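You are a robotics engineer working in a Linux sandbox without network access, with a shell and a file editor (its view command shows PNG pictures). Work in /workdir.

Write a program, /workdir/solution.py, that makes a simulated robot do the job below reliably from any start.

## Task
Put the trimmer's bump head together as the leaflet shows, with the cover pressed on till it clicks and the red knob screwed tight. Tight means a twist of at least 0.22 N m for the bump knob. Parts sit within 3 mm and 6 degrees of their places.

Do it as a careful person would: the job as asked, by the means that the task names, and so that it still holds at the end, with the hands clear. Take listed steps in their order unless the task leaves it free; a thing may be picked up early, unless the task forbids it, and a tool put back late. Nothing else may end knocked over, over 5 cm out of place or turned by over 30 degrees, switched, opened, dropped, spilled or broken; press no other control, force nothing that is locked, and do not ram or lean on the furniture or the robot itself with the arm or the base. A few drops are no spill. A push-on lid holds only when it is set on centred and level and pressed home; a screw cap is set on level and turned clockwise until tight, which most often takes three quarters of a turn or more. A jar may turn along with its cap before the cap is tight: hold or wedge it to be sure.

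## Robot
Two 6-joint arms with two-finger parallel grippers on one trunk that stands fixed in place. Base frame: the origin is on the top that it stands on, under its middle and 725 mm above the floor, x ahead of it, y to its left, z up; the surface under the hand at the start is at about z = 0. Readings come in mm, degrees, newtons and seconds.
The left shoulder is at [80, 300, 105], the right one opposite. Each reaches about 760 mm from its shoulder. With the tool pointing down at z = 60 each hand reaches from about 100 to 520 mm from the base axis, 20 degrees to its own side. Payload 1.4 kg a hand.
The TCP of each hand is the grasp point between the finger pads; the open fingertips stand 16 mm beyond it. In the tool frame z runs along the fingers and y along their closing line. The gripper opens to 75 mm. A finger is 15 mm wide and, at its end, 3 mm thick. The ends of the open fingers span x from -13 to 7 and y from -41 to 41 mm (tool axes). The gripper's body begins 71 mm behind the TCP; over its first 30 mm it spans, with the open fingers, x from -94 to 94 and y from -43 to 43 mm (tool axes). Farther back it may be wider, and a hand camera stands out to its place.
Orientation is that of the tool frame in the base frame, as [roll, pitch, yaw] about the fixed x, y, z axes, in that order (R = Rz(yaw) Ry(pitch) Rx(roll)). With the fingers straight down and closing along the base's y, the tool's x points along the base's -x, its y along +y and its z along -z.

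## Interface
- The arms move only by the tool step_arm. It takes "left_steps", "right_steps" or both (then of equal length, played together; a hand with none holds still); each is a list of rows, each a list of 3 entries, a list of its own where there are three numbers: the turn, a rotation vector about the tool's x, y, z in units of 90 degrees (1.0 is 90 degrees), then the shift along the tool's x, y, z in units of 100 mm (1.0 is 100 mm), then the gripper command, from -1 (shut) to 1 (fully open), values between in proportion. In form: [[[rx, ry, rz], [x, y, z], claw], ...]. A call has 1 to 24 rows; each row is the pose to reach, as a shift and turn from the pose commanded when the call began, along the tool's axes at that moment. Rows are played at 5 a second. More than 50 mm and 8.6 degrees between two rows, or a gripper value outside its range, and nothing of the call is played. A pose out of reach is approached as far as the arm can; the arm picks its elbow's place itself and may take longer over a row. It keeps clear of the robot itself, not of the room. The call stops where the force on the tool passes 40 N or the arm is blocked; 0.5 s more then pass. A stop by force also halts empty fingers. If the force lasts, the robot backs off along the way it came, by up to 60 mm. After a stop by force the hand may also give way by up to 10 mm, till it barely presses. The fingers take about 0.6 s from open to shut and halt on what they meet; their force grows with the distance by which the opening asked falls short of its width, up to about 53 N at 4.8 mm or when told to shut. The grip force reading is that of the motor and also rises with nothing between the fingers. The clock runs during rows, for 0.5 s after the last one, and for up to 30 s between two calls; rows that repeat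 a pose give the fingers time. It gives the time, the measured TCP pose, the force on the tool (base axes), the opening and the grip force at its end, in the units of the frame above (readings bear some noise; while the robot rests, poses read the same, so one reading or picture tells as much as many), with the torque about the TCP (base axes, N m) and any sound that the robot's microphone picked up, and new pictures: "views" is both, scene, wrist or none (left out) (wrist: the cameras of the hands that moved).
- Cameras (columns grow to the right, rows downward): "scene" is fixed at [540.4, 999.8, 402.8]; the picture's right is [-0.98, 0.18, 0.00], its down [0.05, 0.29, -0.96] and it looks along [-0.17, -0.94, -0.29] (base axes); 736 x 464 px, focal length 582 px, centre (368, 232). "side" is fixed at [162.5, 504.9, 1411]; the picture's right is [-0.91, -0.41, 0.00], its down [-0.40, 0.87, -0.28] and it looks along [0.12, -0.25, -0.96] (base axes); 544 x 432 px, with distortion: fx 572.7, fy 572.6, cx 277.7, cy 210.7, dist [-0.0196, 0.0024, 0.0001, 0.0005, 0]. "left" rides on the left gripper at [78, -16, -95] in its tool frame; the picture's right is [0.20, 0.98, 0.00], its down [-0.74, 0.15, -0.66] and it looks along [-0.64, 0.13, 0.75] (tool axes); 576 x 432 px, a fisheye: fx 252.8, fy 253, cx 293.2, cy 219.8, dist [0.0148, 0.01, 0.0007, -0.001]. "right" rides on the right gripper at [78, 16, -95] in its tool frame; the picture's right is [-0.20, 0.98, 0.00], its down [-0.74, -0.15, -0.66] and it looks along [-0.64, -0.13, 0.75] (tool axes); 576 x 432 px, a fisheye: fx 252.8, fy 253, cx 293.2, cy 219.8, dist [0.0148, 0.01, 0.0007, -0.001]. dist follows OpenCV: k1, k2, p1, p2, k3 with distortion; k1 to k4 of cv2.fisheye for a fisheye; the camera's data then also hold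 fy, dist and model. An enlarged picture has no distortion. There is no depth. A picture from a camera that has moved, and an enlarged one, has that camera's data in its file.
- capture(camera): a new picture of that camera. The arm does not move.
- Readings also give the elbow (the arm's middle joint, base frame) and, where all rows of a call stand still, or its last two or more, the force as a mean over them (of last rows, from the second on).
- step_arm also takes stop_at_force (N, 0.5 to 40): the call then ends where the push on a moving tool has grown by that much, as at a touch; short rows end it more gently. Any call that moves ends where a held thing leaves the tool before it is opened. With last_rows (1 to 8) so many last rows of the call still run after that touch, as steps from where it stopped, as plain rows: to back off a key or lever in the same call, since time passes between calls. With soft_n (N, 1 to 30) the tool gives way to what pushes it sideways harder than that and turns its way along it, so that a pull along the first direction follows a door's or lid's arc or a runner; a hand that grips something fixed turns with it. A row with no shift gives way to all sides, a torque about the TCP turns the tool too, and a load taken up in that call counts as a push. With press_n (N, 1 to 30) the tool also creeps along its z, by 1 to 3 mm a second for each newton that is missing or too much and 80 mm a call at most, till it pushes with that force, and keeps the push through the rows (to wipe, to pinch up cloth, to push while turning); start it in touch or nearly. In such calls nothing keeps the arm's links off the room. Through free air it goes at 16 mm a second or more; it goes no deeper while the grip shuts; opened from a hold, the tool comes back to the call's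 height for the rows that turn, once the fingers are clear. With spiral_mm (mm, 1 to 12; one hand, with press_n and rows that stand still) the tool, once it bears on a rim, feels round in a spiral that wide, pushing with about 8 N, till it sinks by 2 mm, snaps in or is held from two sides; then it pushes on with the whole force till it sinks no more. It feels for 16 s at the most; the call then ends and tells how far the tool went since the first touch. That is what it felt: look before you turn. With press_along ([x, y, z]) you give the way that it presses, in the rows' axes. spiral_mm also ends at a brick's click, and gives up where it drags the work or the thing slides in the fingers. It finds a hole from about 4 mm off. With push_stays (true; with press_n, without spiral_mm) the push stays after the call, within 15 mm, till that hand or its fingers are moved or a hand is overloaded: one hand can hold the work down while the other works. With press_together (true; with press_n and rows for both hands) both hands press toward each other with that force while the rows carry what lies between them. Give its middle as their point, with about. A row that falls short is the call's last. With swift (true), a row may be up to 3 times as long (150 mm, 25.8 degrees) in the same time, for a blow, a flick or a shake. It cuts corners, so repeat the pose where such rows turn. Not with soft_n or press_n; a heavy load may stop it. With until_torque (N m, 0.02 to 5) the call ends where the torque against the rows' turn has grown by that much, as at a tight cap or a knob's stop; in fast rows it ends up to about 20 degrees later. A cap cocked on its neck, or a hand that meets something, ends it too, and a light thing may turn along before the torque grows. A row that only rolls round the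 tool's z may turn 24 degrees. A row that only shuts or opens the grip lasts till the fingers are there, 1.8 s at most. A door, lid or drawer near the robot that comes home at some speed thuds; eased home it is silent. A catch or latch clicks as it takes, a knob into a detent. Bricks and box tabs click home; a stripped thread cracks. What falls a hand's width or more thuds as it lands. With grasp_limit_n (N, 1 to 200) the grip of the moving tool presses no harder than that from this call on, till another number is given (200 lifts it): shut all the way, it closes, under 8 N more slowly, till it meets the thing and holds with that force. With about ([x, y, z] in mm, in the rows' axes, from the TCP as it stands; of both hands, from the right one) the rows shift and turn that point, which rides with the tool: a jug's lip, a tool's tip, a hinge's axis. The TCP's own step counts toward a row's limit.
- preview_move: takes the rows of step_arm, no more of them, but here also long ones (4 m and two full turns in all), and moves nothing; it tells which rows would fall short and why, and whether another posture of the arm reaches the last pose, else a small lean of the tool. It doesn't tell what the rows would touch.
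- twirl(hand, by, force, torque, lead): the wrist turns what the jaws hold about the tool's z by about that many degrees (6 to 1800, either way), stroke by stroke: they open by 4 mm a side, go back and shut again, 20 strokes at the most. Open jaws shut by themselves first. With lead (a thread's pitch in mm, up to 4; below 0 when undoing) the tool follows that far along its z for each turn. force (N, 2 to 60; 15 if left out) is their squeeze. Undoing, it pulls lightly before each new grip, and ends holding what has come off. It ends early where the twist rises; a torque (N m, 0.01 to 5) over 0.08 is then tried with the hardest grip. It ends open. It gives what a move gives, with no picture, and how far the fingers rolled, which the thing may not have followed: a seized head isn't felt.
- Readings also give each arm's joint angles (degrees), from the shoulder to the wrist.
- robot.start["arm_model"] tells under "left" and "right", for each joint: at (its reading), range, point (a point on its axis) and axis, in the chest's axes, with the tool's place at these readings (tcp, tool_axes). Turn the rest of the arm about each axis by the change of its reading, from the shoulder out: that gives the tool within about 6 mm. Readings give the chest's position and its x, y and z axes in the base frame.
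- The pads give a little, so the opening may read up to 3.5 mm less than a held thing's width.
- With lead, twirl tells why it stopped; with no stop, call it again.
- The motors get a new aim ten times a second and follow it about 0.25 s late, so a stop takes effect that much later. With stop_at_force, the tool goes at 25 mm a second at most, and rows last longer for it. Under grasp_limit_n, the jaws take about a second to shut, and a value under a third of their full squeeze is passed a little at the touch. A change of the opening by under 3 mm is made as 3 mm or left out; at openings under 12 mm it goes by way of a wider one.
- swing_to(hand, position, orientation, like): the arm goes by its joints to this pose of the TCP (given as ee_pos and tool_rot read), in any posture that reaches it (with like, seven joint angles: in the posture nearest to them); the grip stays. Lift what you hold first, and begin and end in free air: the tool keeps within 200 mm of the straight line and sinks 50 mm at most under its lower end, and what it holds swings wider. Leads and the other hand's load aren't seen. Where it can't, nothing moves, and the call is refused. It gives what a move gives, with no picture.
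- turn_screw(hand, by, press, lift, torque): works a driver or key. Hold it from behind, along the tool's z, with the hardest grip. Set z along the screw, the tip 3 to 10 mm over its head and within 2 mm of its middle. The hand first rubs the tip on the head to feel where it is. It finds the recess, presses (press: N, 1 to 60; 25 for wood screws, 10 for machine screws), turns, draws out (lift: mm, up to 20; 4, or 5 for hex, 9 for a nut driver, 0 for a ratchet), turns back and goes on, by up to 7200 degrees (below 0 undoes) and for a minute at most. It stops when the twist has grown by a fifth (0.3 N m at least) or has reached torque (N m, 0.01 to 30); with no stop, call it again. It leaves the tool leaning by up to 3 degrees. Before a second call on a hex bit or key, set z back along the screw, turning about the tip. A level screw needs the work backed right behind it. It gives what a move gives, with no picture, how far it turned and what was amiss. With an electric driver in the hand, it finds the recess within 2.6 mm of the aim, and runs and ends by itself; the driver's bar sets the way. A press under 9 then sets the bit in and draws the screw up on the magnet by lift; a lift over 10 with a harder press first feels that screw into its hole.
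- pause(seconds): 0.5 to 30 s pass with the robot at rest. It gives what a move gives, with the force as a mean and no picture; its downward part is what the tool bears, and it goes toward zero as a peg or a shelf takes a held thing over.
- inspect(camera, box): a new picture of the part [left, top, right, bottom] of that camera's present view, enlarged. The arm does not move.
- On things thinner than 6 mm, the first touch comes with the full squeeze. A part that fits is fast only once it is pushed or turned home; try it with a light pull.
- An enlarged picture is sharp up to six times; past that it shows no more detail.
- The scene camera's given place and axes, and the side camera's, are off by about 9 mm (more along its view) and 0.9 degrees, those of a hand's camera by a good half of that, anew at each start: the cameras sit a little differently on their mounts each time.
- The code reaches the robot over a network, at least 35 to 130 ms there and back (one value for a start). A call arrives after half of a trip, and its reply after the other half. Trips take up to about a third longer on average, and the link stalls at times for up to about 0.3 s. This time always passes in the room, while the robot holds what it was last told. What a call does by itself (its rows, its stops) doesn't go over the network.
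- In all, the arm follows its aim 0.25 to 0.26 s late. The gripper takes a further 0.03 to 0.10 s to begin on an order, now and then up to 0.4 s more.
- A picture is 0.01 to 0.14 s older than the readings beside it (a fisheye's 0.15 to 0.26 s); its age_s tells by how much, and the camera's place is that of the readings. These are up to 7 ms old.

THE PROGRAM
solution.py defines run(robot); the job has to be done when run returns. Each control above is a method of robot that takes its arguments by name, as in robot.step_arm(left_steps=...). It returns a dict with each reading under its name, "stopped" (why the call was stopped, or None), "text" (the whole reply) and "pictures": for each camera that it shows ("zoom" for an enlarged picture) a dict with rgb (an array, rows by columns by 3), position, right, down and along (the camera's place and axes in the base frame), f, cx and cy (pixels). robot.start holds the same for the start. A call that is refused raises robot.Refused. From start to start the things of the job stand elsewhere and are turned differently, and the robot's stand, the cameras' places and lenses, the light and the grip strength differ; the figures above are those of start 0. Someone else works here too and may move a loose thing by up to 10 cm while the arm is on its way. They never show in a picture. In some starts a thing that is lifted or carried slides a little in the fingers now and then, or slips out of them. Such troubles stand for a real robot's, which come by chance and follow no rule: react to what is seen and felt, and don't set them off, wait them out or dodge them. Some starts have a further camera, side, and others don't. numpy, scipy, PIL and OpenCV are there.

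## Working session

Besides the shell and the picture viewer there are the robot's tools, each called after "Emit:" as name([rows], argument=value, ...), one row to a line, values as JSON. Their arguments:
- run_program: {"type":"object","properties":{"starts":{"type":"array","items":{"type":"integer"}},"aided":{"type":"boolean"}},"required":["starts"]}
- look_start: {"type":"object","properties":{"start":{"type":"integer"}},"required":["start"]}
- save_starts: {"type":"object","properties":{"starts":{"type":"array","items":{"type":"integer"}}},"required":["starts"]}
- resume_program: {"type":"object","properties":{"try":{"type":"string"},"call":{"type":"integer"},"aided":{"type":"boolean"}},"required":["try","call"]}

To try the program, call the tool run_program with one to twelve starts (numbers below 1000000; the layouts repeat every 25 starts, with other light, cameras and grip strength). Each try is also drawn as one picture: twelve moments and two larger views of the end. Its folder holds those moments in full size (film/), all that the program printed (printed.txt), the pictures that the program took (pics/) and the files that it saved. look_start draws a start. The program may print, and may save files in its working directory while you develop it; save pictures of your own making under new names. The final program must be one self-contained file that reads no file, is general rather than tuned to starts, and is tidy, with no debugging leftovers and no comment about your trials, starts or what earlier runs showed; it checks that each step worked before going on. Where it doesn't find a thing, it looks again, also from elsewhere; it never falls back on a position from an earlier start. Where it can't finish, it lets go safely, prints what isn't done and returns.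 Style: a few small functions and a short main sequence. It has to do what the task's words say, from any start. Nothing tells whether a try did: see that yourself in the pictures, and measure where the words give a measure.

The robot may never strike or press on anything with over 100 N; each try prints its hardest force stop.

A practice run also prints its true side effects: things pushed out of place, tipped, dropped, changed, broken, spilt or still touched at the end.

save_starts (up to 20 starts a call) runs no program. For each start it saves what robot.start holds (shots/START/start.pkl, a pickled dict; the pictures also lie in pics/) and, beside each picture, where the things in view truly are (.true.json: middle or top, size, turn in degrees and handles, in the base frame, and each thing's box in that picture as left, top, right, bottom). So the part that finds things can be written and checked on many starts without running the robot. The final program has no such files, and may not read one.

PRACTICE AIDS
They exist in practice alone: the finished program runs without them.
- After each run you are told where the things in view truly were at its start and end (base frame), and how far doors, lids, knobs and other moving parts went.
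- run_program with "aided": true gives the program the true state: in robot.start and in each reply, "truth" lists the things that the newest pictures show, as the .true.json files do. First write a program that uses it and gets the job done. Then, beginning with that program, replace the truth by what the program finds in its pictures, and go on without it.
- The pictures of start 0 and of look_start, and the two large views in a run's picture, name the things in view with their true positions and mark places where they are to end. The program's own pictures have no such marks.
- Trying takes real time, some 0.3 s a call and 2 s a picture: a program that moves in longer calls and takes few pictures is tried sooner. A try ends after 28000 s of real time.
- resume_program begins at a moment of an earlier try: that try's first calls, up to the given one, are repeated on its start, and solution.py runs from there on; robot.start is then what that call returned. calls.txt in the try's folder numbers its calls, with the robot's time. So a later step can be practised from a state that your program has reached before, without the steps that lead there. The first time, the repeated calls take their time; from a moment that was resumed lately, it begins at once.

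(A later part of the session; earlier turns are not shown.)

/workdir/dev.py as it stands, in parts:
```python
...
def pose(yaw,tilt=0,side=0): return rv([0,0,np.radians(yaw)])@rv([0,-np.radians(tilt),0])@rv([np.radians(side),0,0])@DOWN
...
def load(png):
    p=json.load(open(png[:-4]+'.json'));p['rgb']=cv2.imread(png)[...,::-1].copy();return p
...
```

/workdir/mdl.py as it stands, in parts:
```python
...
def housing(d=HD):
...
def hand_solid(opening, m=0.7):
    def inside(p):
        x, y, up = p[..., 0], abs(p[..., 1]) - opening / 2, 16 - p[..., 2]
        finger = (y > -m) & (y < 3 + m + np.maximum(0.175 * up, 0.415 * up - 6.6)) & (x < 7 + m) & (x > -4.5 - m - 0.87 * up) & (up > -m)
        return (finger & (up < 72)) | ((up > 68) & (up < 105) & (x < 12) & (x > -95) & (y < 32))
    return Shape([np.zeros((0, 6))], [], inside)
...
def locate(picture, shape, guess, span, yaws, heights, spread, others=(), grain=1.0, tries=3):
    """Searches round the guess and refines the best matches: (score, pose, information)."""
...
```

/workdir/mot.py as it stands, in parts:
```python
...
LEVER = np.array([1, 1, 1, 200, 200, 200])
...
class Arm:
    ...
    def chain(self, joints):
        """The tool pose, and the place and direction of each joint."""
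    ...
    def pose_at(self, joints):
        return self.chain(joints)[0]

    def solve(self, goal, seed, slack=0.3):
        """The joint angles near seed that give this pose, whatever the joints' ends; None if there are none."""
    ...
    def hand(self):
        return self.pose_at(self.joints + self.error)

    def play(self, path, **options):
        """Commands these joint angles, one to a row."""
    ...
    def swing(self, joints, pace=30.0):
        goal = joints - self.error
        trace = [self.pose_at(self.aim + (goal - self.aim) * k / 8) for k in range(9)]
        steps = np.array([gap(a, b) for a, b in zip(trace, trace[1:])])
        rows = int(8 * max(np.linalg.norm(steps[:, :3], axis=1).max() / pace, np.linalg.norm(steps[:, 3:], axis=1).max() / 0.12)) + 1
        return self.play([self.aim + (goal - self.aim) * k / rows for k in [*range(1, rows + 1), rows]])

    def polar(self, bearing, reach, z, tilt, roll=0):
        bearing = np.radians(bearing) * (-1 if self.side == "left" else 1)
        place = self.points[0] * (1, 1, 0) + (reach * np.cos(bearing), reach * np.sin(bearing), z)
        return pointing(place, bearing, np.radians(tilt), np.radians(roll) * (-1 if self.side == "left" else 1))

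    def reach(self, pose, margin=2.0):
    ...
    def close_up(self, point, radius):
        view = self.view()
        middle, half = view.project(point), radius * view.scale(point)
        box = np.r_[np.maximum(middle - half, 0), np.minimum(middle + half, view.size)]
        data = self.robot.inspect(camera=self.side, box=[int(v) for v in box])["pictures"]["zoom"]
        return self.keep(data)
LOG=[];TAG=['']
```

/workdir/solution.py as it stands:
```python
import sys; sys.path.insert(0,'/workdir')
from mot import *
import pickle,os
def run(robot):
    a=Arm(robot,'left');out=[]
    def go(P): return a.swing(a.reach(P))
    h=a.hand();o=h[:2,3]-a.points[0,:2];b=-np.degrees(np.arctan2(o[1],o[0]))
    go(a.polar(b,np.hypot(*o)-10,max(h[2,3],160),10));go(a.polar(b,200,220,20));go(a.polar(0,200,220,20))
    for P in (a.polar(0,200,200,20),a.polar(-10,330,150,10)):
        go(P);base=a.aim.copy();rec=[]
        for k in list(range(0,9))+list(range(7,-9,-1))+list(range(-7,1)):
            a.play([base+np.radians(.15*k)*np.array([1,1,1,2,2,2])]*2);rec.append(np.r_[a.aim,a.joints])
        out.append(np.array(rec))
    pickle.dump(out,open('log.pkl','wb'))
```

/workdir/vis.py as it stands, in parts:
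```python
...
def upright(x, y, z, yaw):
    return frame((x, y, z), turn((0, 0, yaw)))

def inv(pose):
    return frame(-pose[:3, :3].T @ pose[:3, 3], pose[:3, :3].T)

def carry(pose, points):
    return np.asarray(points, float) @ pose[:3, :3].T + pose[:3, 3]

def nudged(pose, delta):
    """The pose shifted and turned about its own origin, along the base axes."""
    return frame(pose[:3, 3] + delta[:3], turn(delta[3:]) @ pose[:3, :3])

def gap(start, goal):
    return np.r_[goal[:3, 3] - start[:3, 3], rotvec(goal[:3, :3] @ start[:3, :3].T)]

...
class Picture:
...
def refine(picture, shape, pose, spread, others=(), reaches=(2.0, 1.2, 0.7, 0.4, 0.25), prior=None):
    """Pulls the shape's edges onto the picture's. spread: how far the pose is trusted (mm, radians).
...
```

```bash
cd /workdir && python3 -c "
import pickle,numpy as np
np.set_printoptions(precision=2,suppress=True,linewidth=170)
for n in (0,3):
  for r in pickle.load(open(f'runs/009_start{n}/log.pkl','rb')):
    r=np.degrees(r);print(r[0,:6])
    if n==0 and r[0,1]>5:
        for x in r: print(x[6:]-r[0,6:], x[:6]-x[6:])
    l=r[:,:6]-r[:,6:];print('up',l[8],'down',l[24],'up',l[-1],'half',(l[8]-l[24])/2,'sag',(l[8]+l[24])/2)
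"
```

```text
[  0.01 -21.44 104.33  77.1   90.     0.01]
up [ 0.13 -0.03  0.14  0.11  0.14  0.02] down [-0.48 -0.21 -0.04 -0.4  -0.55 -0.28] up [ 0.22 -0.2   0.32 -0.02  0.41  0.3 ] half [0.31 0.09 0.09 0.25 0.35 0.15] sag [-0.17 -0.12  0.05 -0.15 -0.2  -0.13]
[-10.    13.45  82.95  73.58  89.99   0.  ]
[0. 0. 0. 0. 0. 0.] [-0.18  0.34 -0.4  -0.24  0.09 -0.08]
[-0.03  0.17 -0.02  0.06  0.33  0.16] [ 0.    0.32 -0.23  0.01  0.06  0.06]
[ 0.16  0.3  -0.18  0.19  0.49  0.55] [-0.04  0.34  0.08  0.17  0.2  -0.03]
[0.25 0.52 0.01 0.48 0.81 0.74] [0.02 0.26 0.04 0.19 0.18 0.08]
[0.23 0.64 0.2  0.67 0.92 0.82] [ 0.19  0.3  -0.    0.29  0.37  0.3 ]
[0.58 1.08 0.21 1.43 1.44 1.17] [-0.01  0.    0.14 -0.17  0.15  0.25]
[0.72 1.21 0.35 1.58 1.87 1.51] [-0.    0.03  0.15 -0.02  0.02  0.21]
[0.83 1.27 0.65 1.95 2.   2.02] [ 0.04  0.12 -0.   -0.08  0.18  0.  ]
[0.94 1.32 0.89 2.07 2.31 2.23] [ 0.08  0.21 -0.09  0.09  0.18  0.09]
[0.97 1.33 0.92 1.84 2.31 2.17] [-0.1   0.06 -0.27  0.02 -0.12 -0.14]
[0.94 1.34 0.65 1.57 2.2  1.93] [-0.22 -0.11 -0.15 -0.01 -0.32 -0.21]
[0.71 1.16 0.54 1.16 2.02 1.9 ] [-0.14 -0.07 -0.19  0.1  -0.44 -0.48]
[0.61 1.19 0.39 1.05 1.38 1.5 ] [-0.19 -0.25 -0.19 -0.09 -0.1  -0.37]
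[0.48 1.19 0.08 0.84 1.23 0.97] [-0.21 -0.41 -0.03 -0.18 -0.24 -0.15]
[ 0.3   1.12 -0.05  0.64  1.02  0.89] [-0.18 -0.48 -0.05 -0.28 -0.34 -0.37]
[ 0.14  0.86 -0.26  0.2   0.68  0.53] [-0.17 -0.37  0.01 -0.14 -0.3  -0.31]
[ 0.02  0.73 -0.19 -0.14  0.52  0.12] [-0.2  -0.39 -0.21 -0.1  -0.43 -0.2 ]
[-0.07  0.64 -0.53 -0.22  0.32  0.13] [-0.26 -0.45 -0.02 -0.32 -0.54 -0.51]
[-0.32  0.52 -0.53 -0.58 -0.21 -0.61] [-0.16 -0.48 -0.17 -0.26 -0.3  -0.07]
[-0.51  0.26 -0.62 -0.93 -0.61 -0.59] [-0.13 -0.37 -0.23 -0.2  -0.2  -0.38]
[-0.65  0.02 -0.92 -1.38 -1.01 -1.02] [-0.14 -0.29 -0.08 -0.06 -0.1  -0.26]
[-0.69 -0.09 -1.05 -1.54 -1.2  -1.36] [-0.24 -0.32 -0.1  -0.2  -0.22 -0.22]
[-0.97 -0.04 -1.52 -1.6  -1.45 -1.53] [-0.11 -0.52  0.22 -0.44 -0.27 -0.35]
[-1.16 -0.35 -1.5  -2.19 -1.84 -1.81] [-0.07 -0.36  0.05 -0.14 -0.18 -0.37]
[-1.33 -0.52 -1.52 -2.28 -2.16 -2.27] [-0.05 -0.34 -0.08 -0.36 -0.15 -0.21]
[-1.26 -0.44 -1.64 -2.04 -2.16 -2.29] [ 0.03 -0.28  0.19 -0.29  0.15  0.11]
[-1.19 -0.41 -1.49 -1.95 -1.94 -1.84] [ 0.11 -0.16  0.19 -0.09  0.22 -0.04]
[-0.96 -0.49 -0.82 -2.15 -1.42 -1.81] [ 0.03  0.08 -0.33  0.42  0.    0.23]
[-0.92 -0.23 -1.01 -1.43 -1.32 -1.48] [ 0.14 -0.03  0.01 -0.01  0.21  0.2 ]
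[-0.66 -0.25 -0.72 -1.42 -0.72 -1.04] [ 0.03  0.14 -0.13  0.28 -0.09  0.06]
[-0.65 -0.03 -0.9  -0.86 -0.73 -1.13] [0.17 0.07 0.2  0.02 0.21 0.45]
[-0.53  0.03 -0.7  -0.73 -0.42 -0.62] [0.2  0.16 0.15 0.19 0.21 0.24]
[-0.35  0.16 -0.5  -0.46 -0.26 -0.35] [0.17 0.18 0.1  0.22 0.35 0.27]
up [ 0.08  0.21 -0.09  0.09  0.18  0.09] down [-0.05 -0.34 -0.08 -0.36 -0.15 -0.21] up [0.17 0.18 0.1  0.22 0.35 0.27] half [ 0.06  0.28 -0.01  0.23  0.17  0.15] sag [ 0.02 -0.06 -0.08 -0.13  0.01 -0.06]
[ -0.02 -21.45 104.32  77.13  89.99  -0.01]
up [-0.08  0.13  0.12  0.18 -0.02  0.2 ] down [-0.07 -0.37  0.15 -0.44 -0.46 -0.09] up [ 0.12 -0.02  0.1   0.12  0.14  0.11] half [-0.01  0.25 -0.02  0.31  0.22  0.15] sag [-0.07 -0.12  0.13 -0.13 -0.24  0.06]
[-10.01  13.45  82.96  73.6   89.99  -0.  ]
up [0.1  0.21 0.11 0.3  0.16 0.11] down [-0.3  -0.22 -0.16 -0.18 -0.51 -0.07] up [0.15 0.13 0.2  0.16 0.35 0.25] half [0.2  0.21 0.13 0.24 0.34 0.09] sag [-0.1  -0.01 -0.03  0.06 -0.17  0.02]
```

```bash
cd /workdir && sed -i 's/rec.append(np.r_\[a.aim,a.joints\])/rec.append(np.r_[a.aim,a.joints,np.radians(a.reply["left_joint angles"])[JOINTS],a.reply["left_ee_pos"],a.reply["left_tool_rot"]])/' solution.py && cat > t10.py <<'E'
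import pickle,numpy as np,glob
from mot import *
np.set_printoptions(precision=2,suppress=True,linewidth=170)
f=sorted(glob.glob('runs/*_start0/log.pkl'))[-1]
class R: start=pickle.load(open('shots/0/start.pkl','rb'))
a=Arm(R,'left')
r=pickle.load(open(f,'rb'))[1]
for x in r: print(np.degrees(x[:6]-x[12:18]), np.degrees(x[6:12]-x[12:18]), x[18:21]-a.pose_at(x[12:18])[:3,3], x[18:21]-a.pose_at(x[:6])[:3,3])
E
```

```text
(no output)
```

Emit:
run_program(starts=[0])

```text
start 0: the program ran to its end; ended at 75 s after 71 calls; force stops 0; side effects: none; picture: runs/010_start0/film.png
truly, at the start (base frame, mm): line eyelet middle [529.0, 420.0, 8.0], turned -40.0 degrees; line eyelet middle [438.0, 375.0, 8.0], turned -25.0 degrees; coil spring middle [562.0, 150.0, 12.0], turned 115.0 degrees; line spool middle [160.0, 114.0, 24.0], turned -54.0 degrees; spool cover middle [128.0, -91.0, 11.0], turned -47.0 degrees; bump knob middle [282.0, 44.0, 13.0], turned 31.0 degrees; flower pot middle [346.0, -375.0, 37.0], turned -135.0 degrees; flower pot middle [233.0, -445.0, 60.0], turned -135.0 degrees; leaflet middle [687.0, 37.0, 133.0], turned -137.0 degrees
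truly, at the end (base frame, mm): line eyelet middle [529.0, 420.0, 8.0], turned -40.0 degrees; line eyelet middle [438.0, 375.0, 8.0], turned -25.0 degrees; coil spring middle [562.0, 150.0, 12.0], turned 115.0 degrees; line spool middle [160.0, 114.0, 24.0], turned -54.0 degrees; spool cover middle [128.0, -91.0, 11.0], turned -47.0 degrees; bump knob middle [282.0, 44.0, 13.0], turned 31.0 degrees; flower pot middle [346.0, -375.0, 37.0], turned -135.0 degrees; flower pot middle [233.0, -445.0, 60.0], turned -135.0 degrees; leaflet middle [687.0, 37.0, 133.0], turned -137.0 degrees
```

```bash
cd /workdir && python3 t10.py
```

```text
[-0.2   0.45 -0.35 -0.22 -0.01  0.  ] [ 0.01 -0.01  0.07 -0.07 -0.    0.01] [ 0.06 -0.07 -0.24] [-2.29 -1.6   0.7 ]
[-0.05  0.3  -0.1  -0.02  0.19  0.1 ] [ 0.01 -0.09  0.13 -0.05 -0.07  0.01] [-0.3  -0.34 -0.07] [-0.83 -1.19  1.14]
[ 0.    0.15  0.15 -0.22  0.39  0.1 ] [ 0.    0.05 -0.03 -0.03  0.07 -0.  ] [ 0.22  0.23 -0.13] [-0.07 -0.88  1.35]
[-0.05  0.2   0.3  -0.12 -0.01  0.  ] [0.03 0.06 0.03 0.01 0.03 0.02] [-0.12 -0.12 -0.43] [ 0.4  -0.29  1.94]
[ 0.    0.15  0.35 -0.02  0.19  0.3 ] [-0.03  0.02  0.06 -0.08  0.03  0.06] [ 0.09  0.23 -0.38] [1.27 0.1  1.9 ]
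[0.15 0.2  0.2  0.18 0.29 0.2 ] [-0.03  0.02 -0.07  0.06 -0.04 -0.04] [-0.    0.1   0.18] [1.35 0.49 2.04]
[ 0.1   0.05  0.05 -0.12  0.19  0.1 ] [ 0.01 -0.01  0.04 -0.1  -0.01  0.01] [ 0.28 -0.08 -0.17] [-0.07 -0.04  0.35]
[0.15 0.1  0.1  0.18 0.49 0.4 ] [-0.03 -0.06  0.03 -0.04 -0.02 -0.04] [0.   0.12 0.16] [1.12 0.02 1.03]
[ 0.    0.25 -0.05  0.28  0.09  0.1 ] [ 0.01 -0.11  0.09 -0.1   0.03  0.  ] [0.03 0.02 0.18] [ 0.91 -0.02  1.18]
[-0.15  0.    0.   -0.22 -0.21 -0.2 ] [-0.04 -0.06  0.09 -0.06 -0.08 -0.05] [-0.15  0.02 -0.08] [-0.98 -0.48  0.03]
[-0.1  -0.15  0.05 -0.42 -0.41 -0.3 ] [ 0.01 -0.02  0.08 -0.1  -0.09  0.01] [ 0.15 -0.32 -0.25] [-1.37 -0.14 -0.65]
[-0.25 -0.3  -0.1  -0.22 -0.51 -0.2 ] [ 0.03 -0.02  0.14 -0.07 -0.01  0.02] [-0.19 -0.28 -0.49] [-1.25 -0.51 -2.36]
[-0.2  -0.35  0.05 -0.12 -0.41 -0.3 ] [ 0.03  0.06  0.   -0.03 -0.03 -0.08] [ 0.2  -0.13 -0.32] [ 0.17 -0.3  -1.9 ]
[-0.05 -0.4   0.   -0.42 -0.11 -0.4 ] [ 0.08  0.02  0.03 -0.04  0.07  0.07] [ 0.12 -0.28 -0.24] [-1.3  -0.79 -2.26]
[-0.1  -0.35  0.15 -0.22 -0.31 -0.2 ] [ 0.02 -0.02  0.06 -0.14  0.02  0.02] [ 0.36 -0.05 -0.17] [ 0.23  0.12 -1.35]
[-0.25 -0.3   0.   -0.02 -0.41 -0.5 ] [ 0.   -0.    0.09  0.01  0.02 -0.01] [-0.39 -0.01 -0.38] [-0.13 -0.59 -1.96]
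[-0.3  -0.35 -0.05 -0.22 -0.51 -0.3 ] [ 0.01  0.    0.12 -0.13 -0.06  0.01] [ 0.16 -0.2  -0.53] [-0.59 -0.8  -2.6 ]
[-0.25 -0.4  -0.1  -0.12 -0.41 -0.2 ] [ 0.04 -0.03  0.03 -0.01  0.07 -0.05] [-0.06 -0.04  0.02] [-0.53 -0.53 -2.57]
[-0.3  -0.45 -0.05 -0.32 -0.61 -0.4 ] [-0.03  0.03  0.07 -0.12 -0.05 -0.03] [ 0.23  0.12 -0.49] [-0.88 -0.36 -3.16]
[-0.35 -0.4  -0.1  -0.12 -0.51 -0.3 ] [-0.03 -0.15  0.18 -0.13 -0.03 -0.02] [-0.22  0.07  0.06] [-0.61 -0.79 -2.58]
[-0.2  -0.35 -0.15 -0.12 -0.41 -0.2 ] [ 0.01 -0.08  0.08 -0.   -0.01  0.03] [-0.33 -0.18  0.08] [-1.04 -0.44 -2.53]
[-0.25 -0.3  -0.1   0.08 -0.31 -0.1 ] [ 0.01 -0.01  0.08 -0.06 -0.01  0.04] [-0.02 -0.11 -0.31] [ 0.35 -0.69 -2.4 ]
[-0.3  -0.45  0.05 -0.22 -0.51 -0.4 ] [ 0.02 -0.1   0.17 -0.15 -0.04 -0.04] [-0.03 -0.2  -0.17] [-0.26 -0.85 -2.5 ]
[-0.25 -0.3   0.   -0.22 -0.41 -0.3 ] [ 0.01  0.01  0.08 -0.05 -0.03  0.06] [-0.02 -0.19 -0.39] [-0.56 -0.82 -2.12]
[-0.1  -0.25 -0.05 -0.22 -0.11 -0.2 ] [-0.02 -0.03  0.09 -0.09  0.04  0.05] [ 0.01  0.19 -0.19] [-0.75 -0.39 -1.88]
[-0.05  0.    0.   -0.02  0.09  0.1 ] [ 0.01  0.04  0.07 -0.05  0.06  0.08] [ 0.02  0.06 -0.55] [ 0.04 -0.42 -0.52]
[0.   0.05 0.05 0.08 0.19 0.  ] [-0.01 -0.12  0.19 -0.13 -0.04  0.04] [-0.24 -0.11 -0.17] [ 0.34 -0.55  0.4 ]
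[ 0.05  0.1   0.1  -0.12  0.29  0.3 ] [-0.02 -0.04  0.11 -0.13 -0.02  0.03] [ 0.11  0.05 -0.23] [-0.05 -0.29  0.8 ]
[ 0.2  -0.15  0.25 -0.02  0.39  0.3 ] [-0.02  0.02 -0.03  0.04 -0.03  0.02] [-0.04 -0.    0.04] [0.86 0.46 0.37]
[-0.05 -0.1   0.4   0.08 -0.01  0.1 ] [-0.03 -0.17  0.21 -0.13  0.1   0.09] [-0.4   0.34  0.05] [1.49 0.51 1.32]
[0.1  0.05 0.25 0.18 0.09 0.4 ] [-0.01 -0.1   0.14 -0.15 -0.01  0.01] [ 0.01  0.02 -0.08] [1.52 0.94 1.34]
[0.15 0.2  0.   0.18 0.19 0.2 ] [ 0.02 -0.01  0.08 -0.08 -0.02 -0.07] [ 0.04 -0.11 -0.29] [0.57 0.47 0.83]
[ 0.2   0.15  0.15 -0.12  0.29  0.2 ] [-0.03 -0.01 -0.06  0.06 -0.05 -0.02] [-0.04  0.04  0.31] [-0.19  0.5   1.8 ]
```

```bash
cd /workdir && cat > solution.py <<'E'
import sys; sys.path.insert(0,'/workdir')
from mot import *
import pickle,os
def run(robot):
    a=Arm(robot,'left');out=[];C=np.array([371,171,70.])
    def go(P): return a.swing(a.reach(P))
    h=a.hand();o=h[:2,3]-a.points[0,:2];b=-np.degrees(np.arctan2(o[1],o[0]))
    go(a.polar(b,np.hypot(*o)-10,max(h[2,3],160),10));go(a.polar(b,200,220,20));go(a.polar(0,200,220,20))
    go(a.polar(22,310,160,10));base=a.pose_at(a.aim)
    for k in [0,0,0,0]+list(range(0,9))+list(range(7,-6,-1))+[-5,-5]:
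        q=a.solve(nudged(base,np.array([.5*k,.5*k,0,0,0,0])),a.aim)
        a.play([q]*2);a.close_up(C,70)
    pickle.dump(LOG,open('log.pkl','wb'))
E
cat > t10.py <<'E'
import pickle,numpy as np,glob
from mot import *
from mdl import *
np.set_printoptions(precision=2,suppress=True,linewidth=170)
f=sorted(glob.glob('runs/*_start0/log.pkl'))[-1]
class R: start=pickle.load(open('shots/0/start.pkl','rb'))
a=Arm(R,'left');sh=housing();P=None;rows=[]
for l in pickle.load(open(f,'rb')):
    h=a.pose_at(l['joints']);p=Picture(l['data'],h@l['mount']);oth=[(hand_solid(75),h)]
    if P is None: sc,P,_=locate(p,sh,upright(371,171,0,.79),50,(-.07,0,.07),(-30,-15,0,15,30),np.array([30,30,30,.1,.1,.1]),oth,1.5);P0=P
    P,sc,_=refine(p,sh,P0,np.array([30,30,30,.1,.1,.1]),oth,(3,2,1.2,.7,.4,.25))
    seen=carry(inv(h)@P,(0,0,80));c=carry(P0,(0,0,80))
    rows.append(np.r_[seen,carry(inv(h),c),carry(inv(a.pose_at(l['aim'])),c),carry(inv(Picture(l['data']).pose@inv(l['mount'])),c)]);r=rows[-1]-rows[0]
    print('%.2f'%sc,'seen',r[:3],'read',r[3:6],'cam',r[9:],'aim',r[6:9])
E
```

```text
(no output)
```

Emit:
run_program(starts=[0])

```text
start 0: the program ran to its end; ended at 39 s after 60 calls; force stops 0; side effects: none; picture: runs/011_start0/film.png
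truly, at the start (base frame, mm): line eyelet middle [529.0, 420.0, 8.0], turned -40.0 degrees; line eyelet middle [438.0, 375.0, 8.0], turned -25.0 degrees; coil spring middle [562.0, 150.0, 12.0], turned 115.0 degrees; line spool middle [160.0, 114.0, 24.0], turned -54.0 degrees; spool cover middle [128.0, -91.0, 11.0], turned -47.0 degrees; bump knob middle [282.0, 44.0, 13.0], turned 31.0 degrees; flower pot middle [346.0, -375.0, 37.0], turned -135.0 degrees; flower pot middle [233.0, -445.0, 60.0], turned -135.0 degrees; leaflet middle [687.0, 37.0, 133.0], turned -137.0 degrees
truly, at the end (base frame, mm): line eyelet middle [529.0, 420.0, 8.0], turned -40.0 degrees; line eyelet middle [438.0, 375.0, 8.0], turned -25.0 degrees; coil spring middle [562.0, 150.0, 12.0], turned 115.0 degrees; line spool middle [160.0, 114.0, 24.0], turned -54.0 degrees; spool cover middle [128.0, -91.0, 11.0], turned -47.0 degrees; bump knob middle [282.0, 44.0, 13.0], turned 31.0 degrees; flower pot middle [346.0, -375.0, 37.0], turned -135.0 degrees; flower pot middle [233.0, -445.0, 60.0], turned -135.0 degrees; leaflet middle [687.0, 37.0, 133.0], turned -137.0 degrees
```

```bash
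cd /workdir && python3 t10.py
```

```text
0.48 seen [0. 0. 0.] read [0. 0. 0.] cam [0. 0. 0.] aim [0. 0. 0.]
0.48 seen [0.04 0.02 0.01] read [0. 0. 0.] cam [ 0.01 -0.    0.  ] aim [0. 0. 0.]
0.49 seen [0.07 0.03 0.04] read [0. 0. 0.] cam [0.03 0.01 0.02] aim [0. 0. 0.]
0.48 seen [0.12 0.05 0.05] read [0.02 0.   0.1 ] cam [0.04 0.01 0.02] aim [0. 0. 0.]
0.48 seen [0.15 0.07 0.05] read [0.15 0.06 0.08] cam [ 0.15 -0.03  0.01] aim [0. 0. 0.]
0.48 seen [0.19 0.09 0.07] read [0.14 0.06 0.08] cam [ 0.16 -0.02  0.02] aim [ 0.27 -0.65 -0.05]
0.49 seen [ 0.93  0.14 -0.18] read [ 1.01 -0.41 -0.18] cam [ 1.17 -0.68 -0.39] aim [ 0.54 -1.3  -0.1 ]
0.49 seen [ 0.98  0.13 -0.18] read [ 1.05 -0.68 -0.18] cam [ 1.15 -0.84 -0.29] aim [ 0.82 -1.95 -0.14]
0.49 seen [ 1.59 -0.2  -0.37] read [ 1.58 -1.75 -0.28] cam [ 1.54 -1.71 -0.37] aim [ 1.09 -2.6  -0.19]
0.49 seen [ 1.62 -0.82 -0.39] read [ 1.58 -2.29 -0.28] cam [ 1.66 -2.36 -0.38] aim [ 1.36 -3.26 -0.24]
0.49 seen [ 1.67 -0.84 -0.4 ] read [ 1.67 -2.33 -0.29] cam [ 1.65 -2.37 -0.38] aim [ 1.63 -3.91 -0.29]
0.50 seen [ 2.41 -1.7  -0.58] read [ 2.3  -3.03 -0.71] cam [ 2.49 -3.21 -0.24] aim [ 1.9  -4.56 -0.34]
0.50 seen [ 2.46 -2.36 -0.59] read [ 2.11 -3.59 -0.47] cam [ 2.6  -3.84 -0.25] aim [ 2.18 -5.21 -0.38]
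0.49 seen [ 2.49 -2.38 -0.59] read [ 2.11 -3.59 -0.47] cam [ 2.6  -3.84 -0.24] aim [ 1.9  -4.56 -0.34]
0.49 seen [ 2.74 -2.37 -0.65] read [ 2.5  -2.9  -0.39] cam [ 2.73 -3.09 -0.36] aim [ 1.63 -3.91 -0.29]
0.50 seen [ 2.71 -2.37 -0.66] read [ 2.48 -2.9  -0.49] cam [ 2.71 -3.08 -0.37] aim [ 1.36 -3.26 -0.24]
0.49 seen [ 2.67 -2.35 -0.69] read [ 2.43 -2.41 -0.38] cam [ 2.56 -2.71 -0.46] aim [ 1.09 -2.6  -0.19]
0.49 seen [ 2.65 -2.31 -0.69] read [ 2.4  -2.09 -0.68] cam [ 2.51 -2.44 -0.56] aim [ 0.82 -1.95 -0.14]
0.50 seen [ 2.11 -2.26 -1.36] read [ 1.9  -2.2  -1.25] cam [ 1.92 -2.14 -1.24] aim [ 0.54 -1.3  -0.1 ]
0.48 seen [ 2.02 -0.83 -1.28] read [ 2.02 -0.63 -1.16] cam [ 1.93 -0.86 -1.26] aim [ 0.27 -0.65 -0.05]
0.49 seen [ 2.01 -0.8  -1.31] read [ 1.9  -0.55 -1.14] cam [ 1.83 -0.82 -1.25] aim [-0. -0. -0.]
0.49 seen [ 0.8   0.78 -1.69] read [ 0.6   0.78 -2.02] cam [ 0.95  0.52 -1.91] aim [-0.27  0.65  0.05]
0.48 seen [ 0.77  0.81 -1.7 ] read [ 0.6   0.78 -2.02] cam [ 0.94  0.53 -1.91] aim [-0.54  1.3   0.1 ]
0.49 seen [ 0.72  2.71 -1.62] read [ 0.68  2.84 -1.71] cam [ 0.71  2.47 -1.77] aim [-0.82  1.95  0.14]
0.48 seen [ 0.68  3.13 -1.61] read [ 0.7   3.16 -1.72] cam [ 0.72  2.82 -1.77] aim [-1.09  2.6   0.19]
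0.49 seen [-0.98  3.89 -2.13] read [-0.87  3.9  -2.31] cam [-1.01  3.57 -2.3 ] aim [-1.36  3.25  0.24]
0.49 seen [-1.01  3.91 -2.13] read [-0.96  3.94 -2.29] cam [-1.1   3.61 -2.29] aim [-1.36  3.25  0.24]
0.49 seen [-1.03  3.93 -2.13] read [-0.96  3.94 -2.29] cam [-1.11  3.6  -2.29] aim [-1.36  3.25  0.24]
```

```bash
cd /workdir && cat > t11.py <<'E'
import pickle,numpy as np,glob
from mot import *
from scipy.optimize import least_squares
np.set_printoptions(precision=2,suppress=True,linewidth=170)
for n in (0,2,5,10,11,16):
    L,S=pickle.load(open(f'runs/008_start{n}/log.pkl','rb'))
    class R: start=S
    for s in ('left','right'):
        a=Arm(R,s);E=[l for l in L if l['side']==s][2:]
        def res(x,full=True):
            T=nudged(a.pose_at(a.zero),x[:6])@inv(a.pose_at(a.zero));r=[]
            for l in E:
                P,pl,ax=a.chain(l['joints']);arm=np.cross(ax,P[:3,3]-pl)[:,2]
                sag=np.r_[0,x[6:9]+x[9:12]*(-arm[1:4]-200)/200*1,0,0]
                r.append(gap(T@a.pose_at(l['aim']),a.pose_at(l['joints']-sag))*LEVER)
            return np.r_[np.ravel(r),x[9:]*(30 if full else 1e4),x[6:9]*30]
        for full in (False,):
            o=least_squares(res,np.zeros(12),args=(full,),x_scale=[1,1,1]+[.01]*9);x=o.x
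            print(n,s,x[:3],np.degrees(x[3:6]),np.degrees(x[6:]),np.sqrt((o.fun[:-6].reshape(-1,6)**2).mean(0)),S[s+'_tool_rot'])
E
python3 t11.py
```

```text
0 left [ 0.41  0.09 -1.59] [0.04 0.01 0.01] [ 0.06 -0.35  0.35  0.    0.    0.  ] [0.74 0.83 0.88 0.61 0.64 0.8 ] [-179.7, -1.7, -179.9]
0 right [ 0.26 -0.37 -3.46] [-0.08  0.07 -0.  ] [ 0.1  -0.85  0.71  0.    0.    0.  ] [0.96 1.15 0.83 0.53 0.91 0.8 ] [179.9, -2.6, 179.9]
2 left [ 0.76 -0.25 -2.63] [ 0.06  0.02 -0.02] [ 0.15 -0.76  0.54  0.    0.    0.  ] [0.75 0.74 0.7  1.02 0.68 0.76] [179.2, -0.1, -179.7]
2 right [ 0.64  0.08 -2.34] [-0.01 -0.06 -0.02] [ 0.08 -0.57  0.52 -0.    0.    0.  ] [0.82 0.8  0.78 0.58 0.67 0.72] [179.7, -2.0, -180.0]
5 left [ 0.32  0.06 -0.  ] [ 0.06  0.14 -0.05] [-0.27  0.39 -0.25  0.    0.    0.  ] [1.21 0.83 1.23 0.68 0.78 1.  ] [-179.7, -1.1, -179.9]
5 right [-0.48 -0.56 -0.85] [-0.02  0.06 -0.11] [ 0.02 -0.32  0.26  0.    0.    0.  ] [0.78 0.71 1.12 0.47 0.76 0.85] [179.8, -1.7, 180.0]
10 left [ 0.02  0.61 -1.99] [0.02 0.13 0.11] [-0.04 -0.36  0.32  0.    0.    0.  ] [0.95 1.05 0.77 0.5  0.87 0.72] [-179.8, -1.1, -180.0]
10 right [-0.12 -0.17 -1.11] [ 0.02 -0.03  0.07] [ 0.15 -0.32  0.16  0.    0.    0.  ] [0.98 0.73 0.84 0.62 0.69 0.61] [179.7, -2.6, -180.0]
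11 left [ 0.03 -0.28  0.03] [-0.    0.02  0.06] [-0.12  0.14  0.01  0.    0.    0.  ] [0.75 1.06 0.76 0.84 0.69 0.74] [-179.8, -1.2, -179.9]
11 right [-0.2  -0.82 -2.17] [-0.05  0.   -0.07] [ 0.18 -0.6   0.44  0.    0.    0.  ] [0.94 0.81 1.01 0.75 0.73 0.64] [179.8, -2.6, 180.0]
16 left [-0.3   0.26 -1.36] [ 0.02  0.03 -0.01] [ 0.1  -0.25  0.21  0.    0.    0.  ] [0.96 1.02 1.03 0.8  0.83 0.78] [-179.8, -1.1, -179.9]
16 right [-0.26 -0.26 -3.03] [-0.13  0.2  -0.14] [ 0.04 -0.73  0.59  0.    0.    0.  ] [0.87 0.75 0.89 0.64 0.73 0.93] [179.7, -1.8, -180.0]
```

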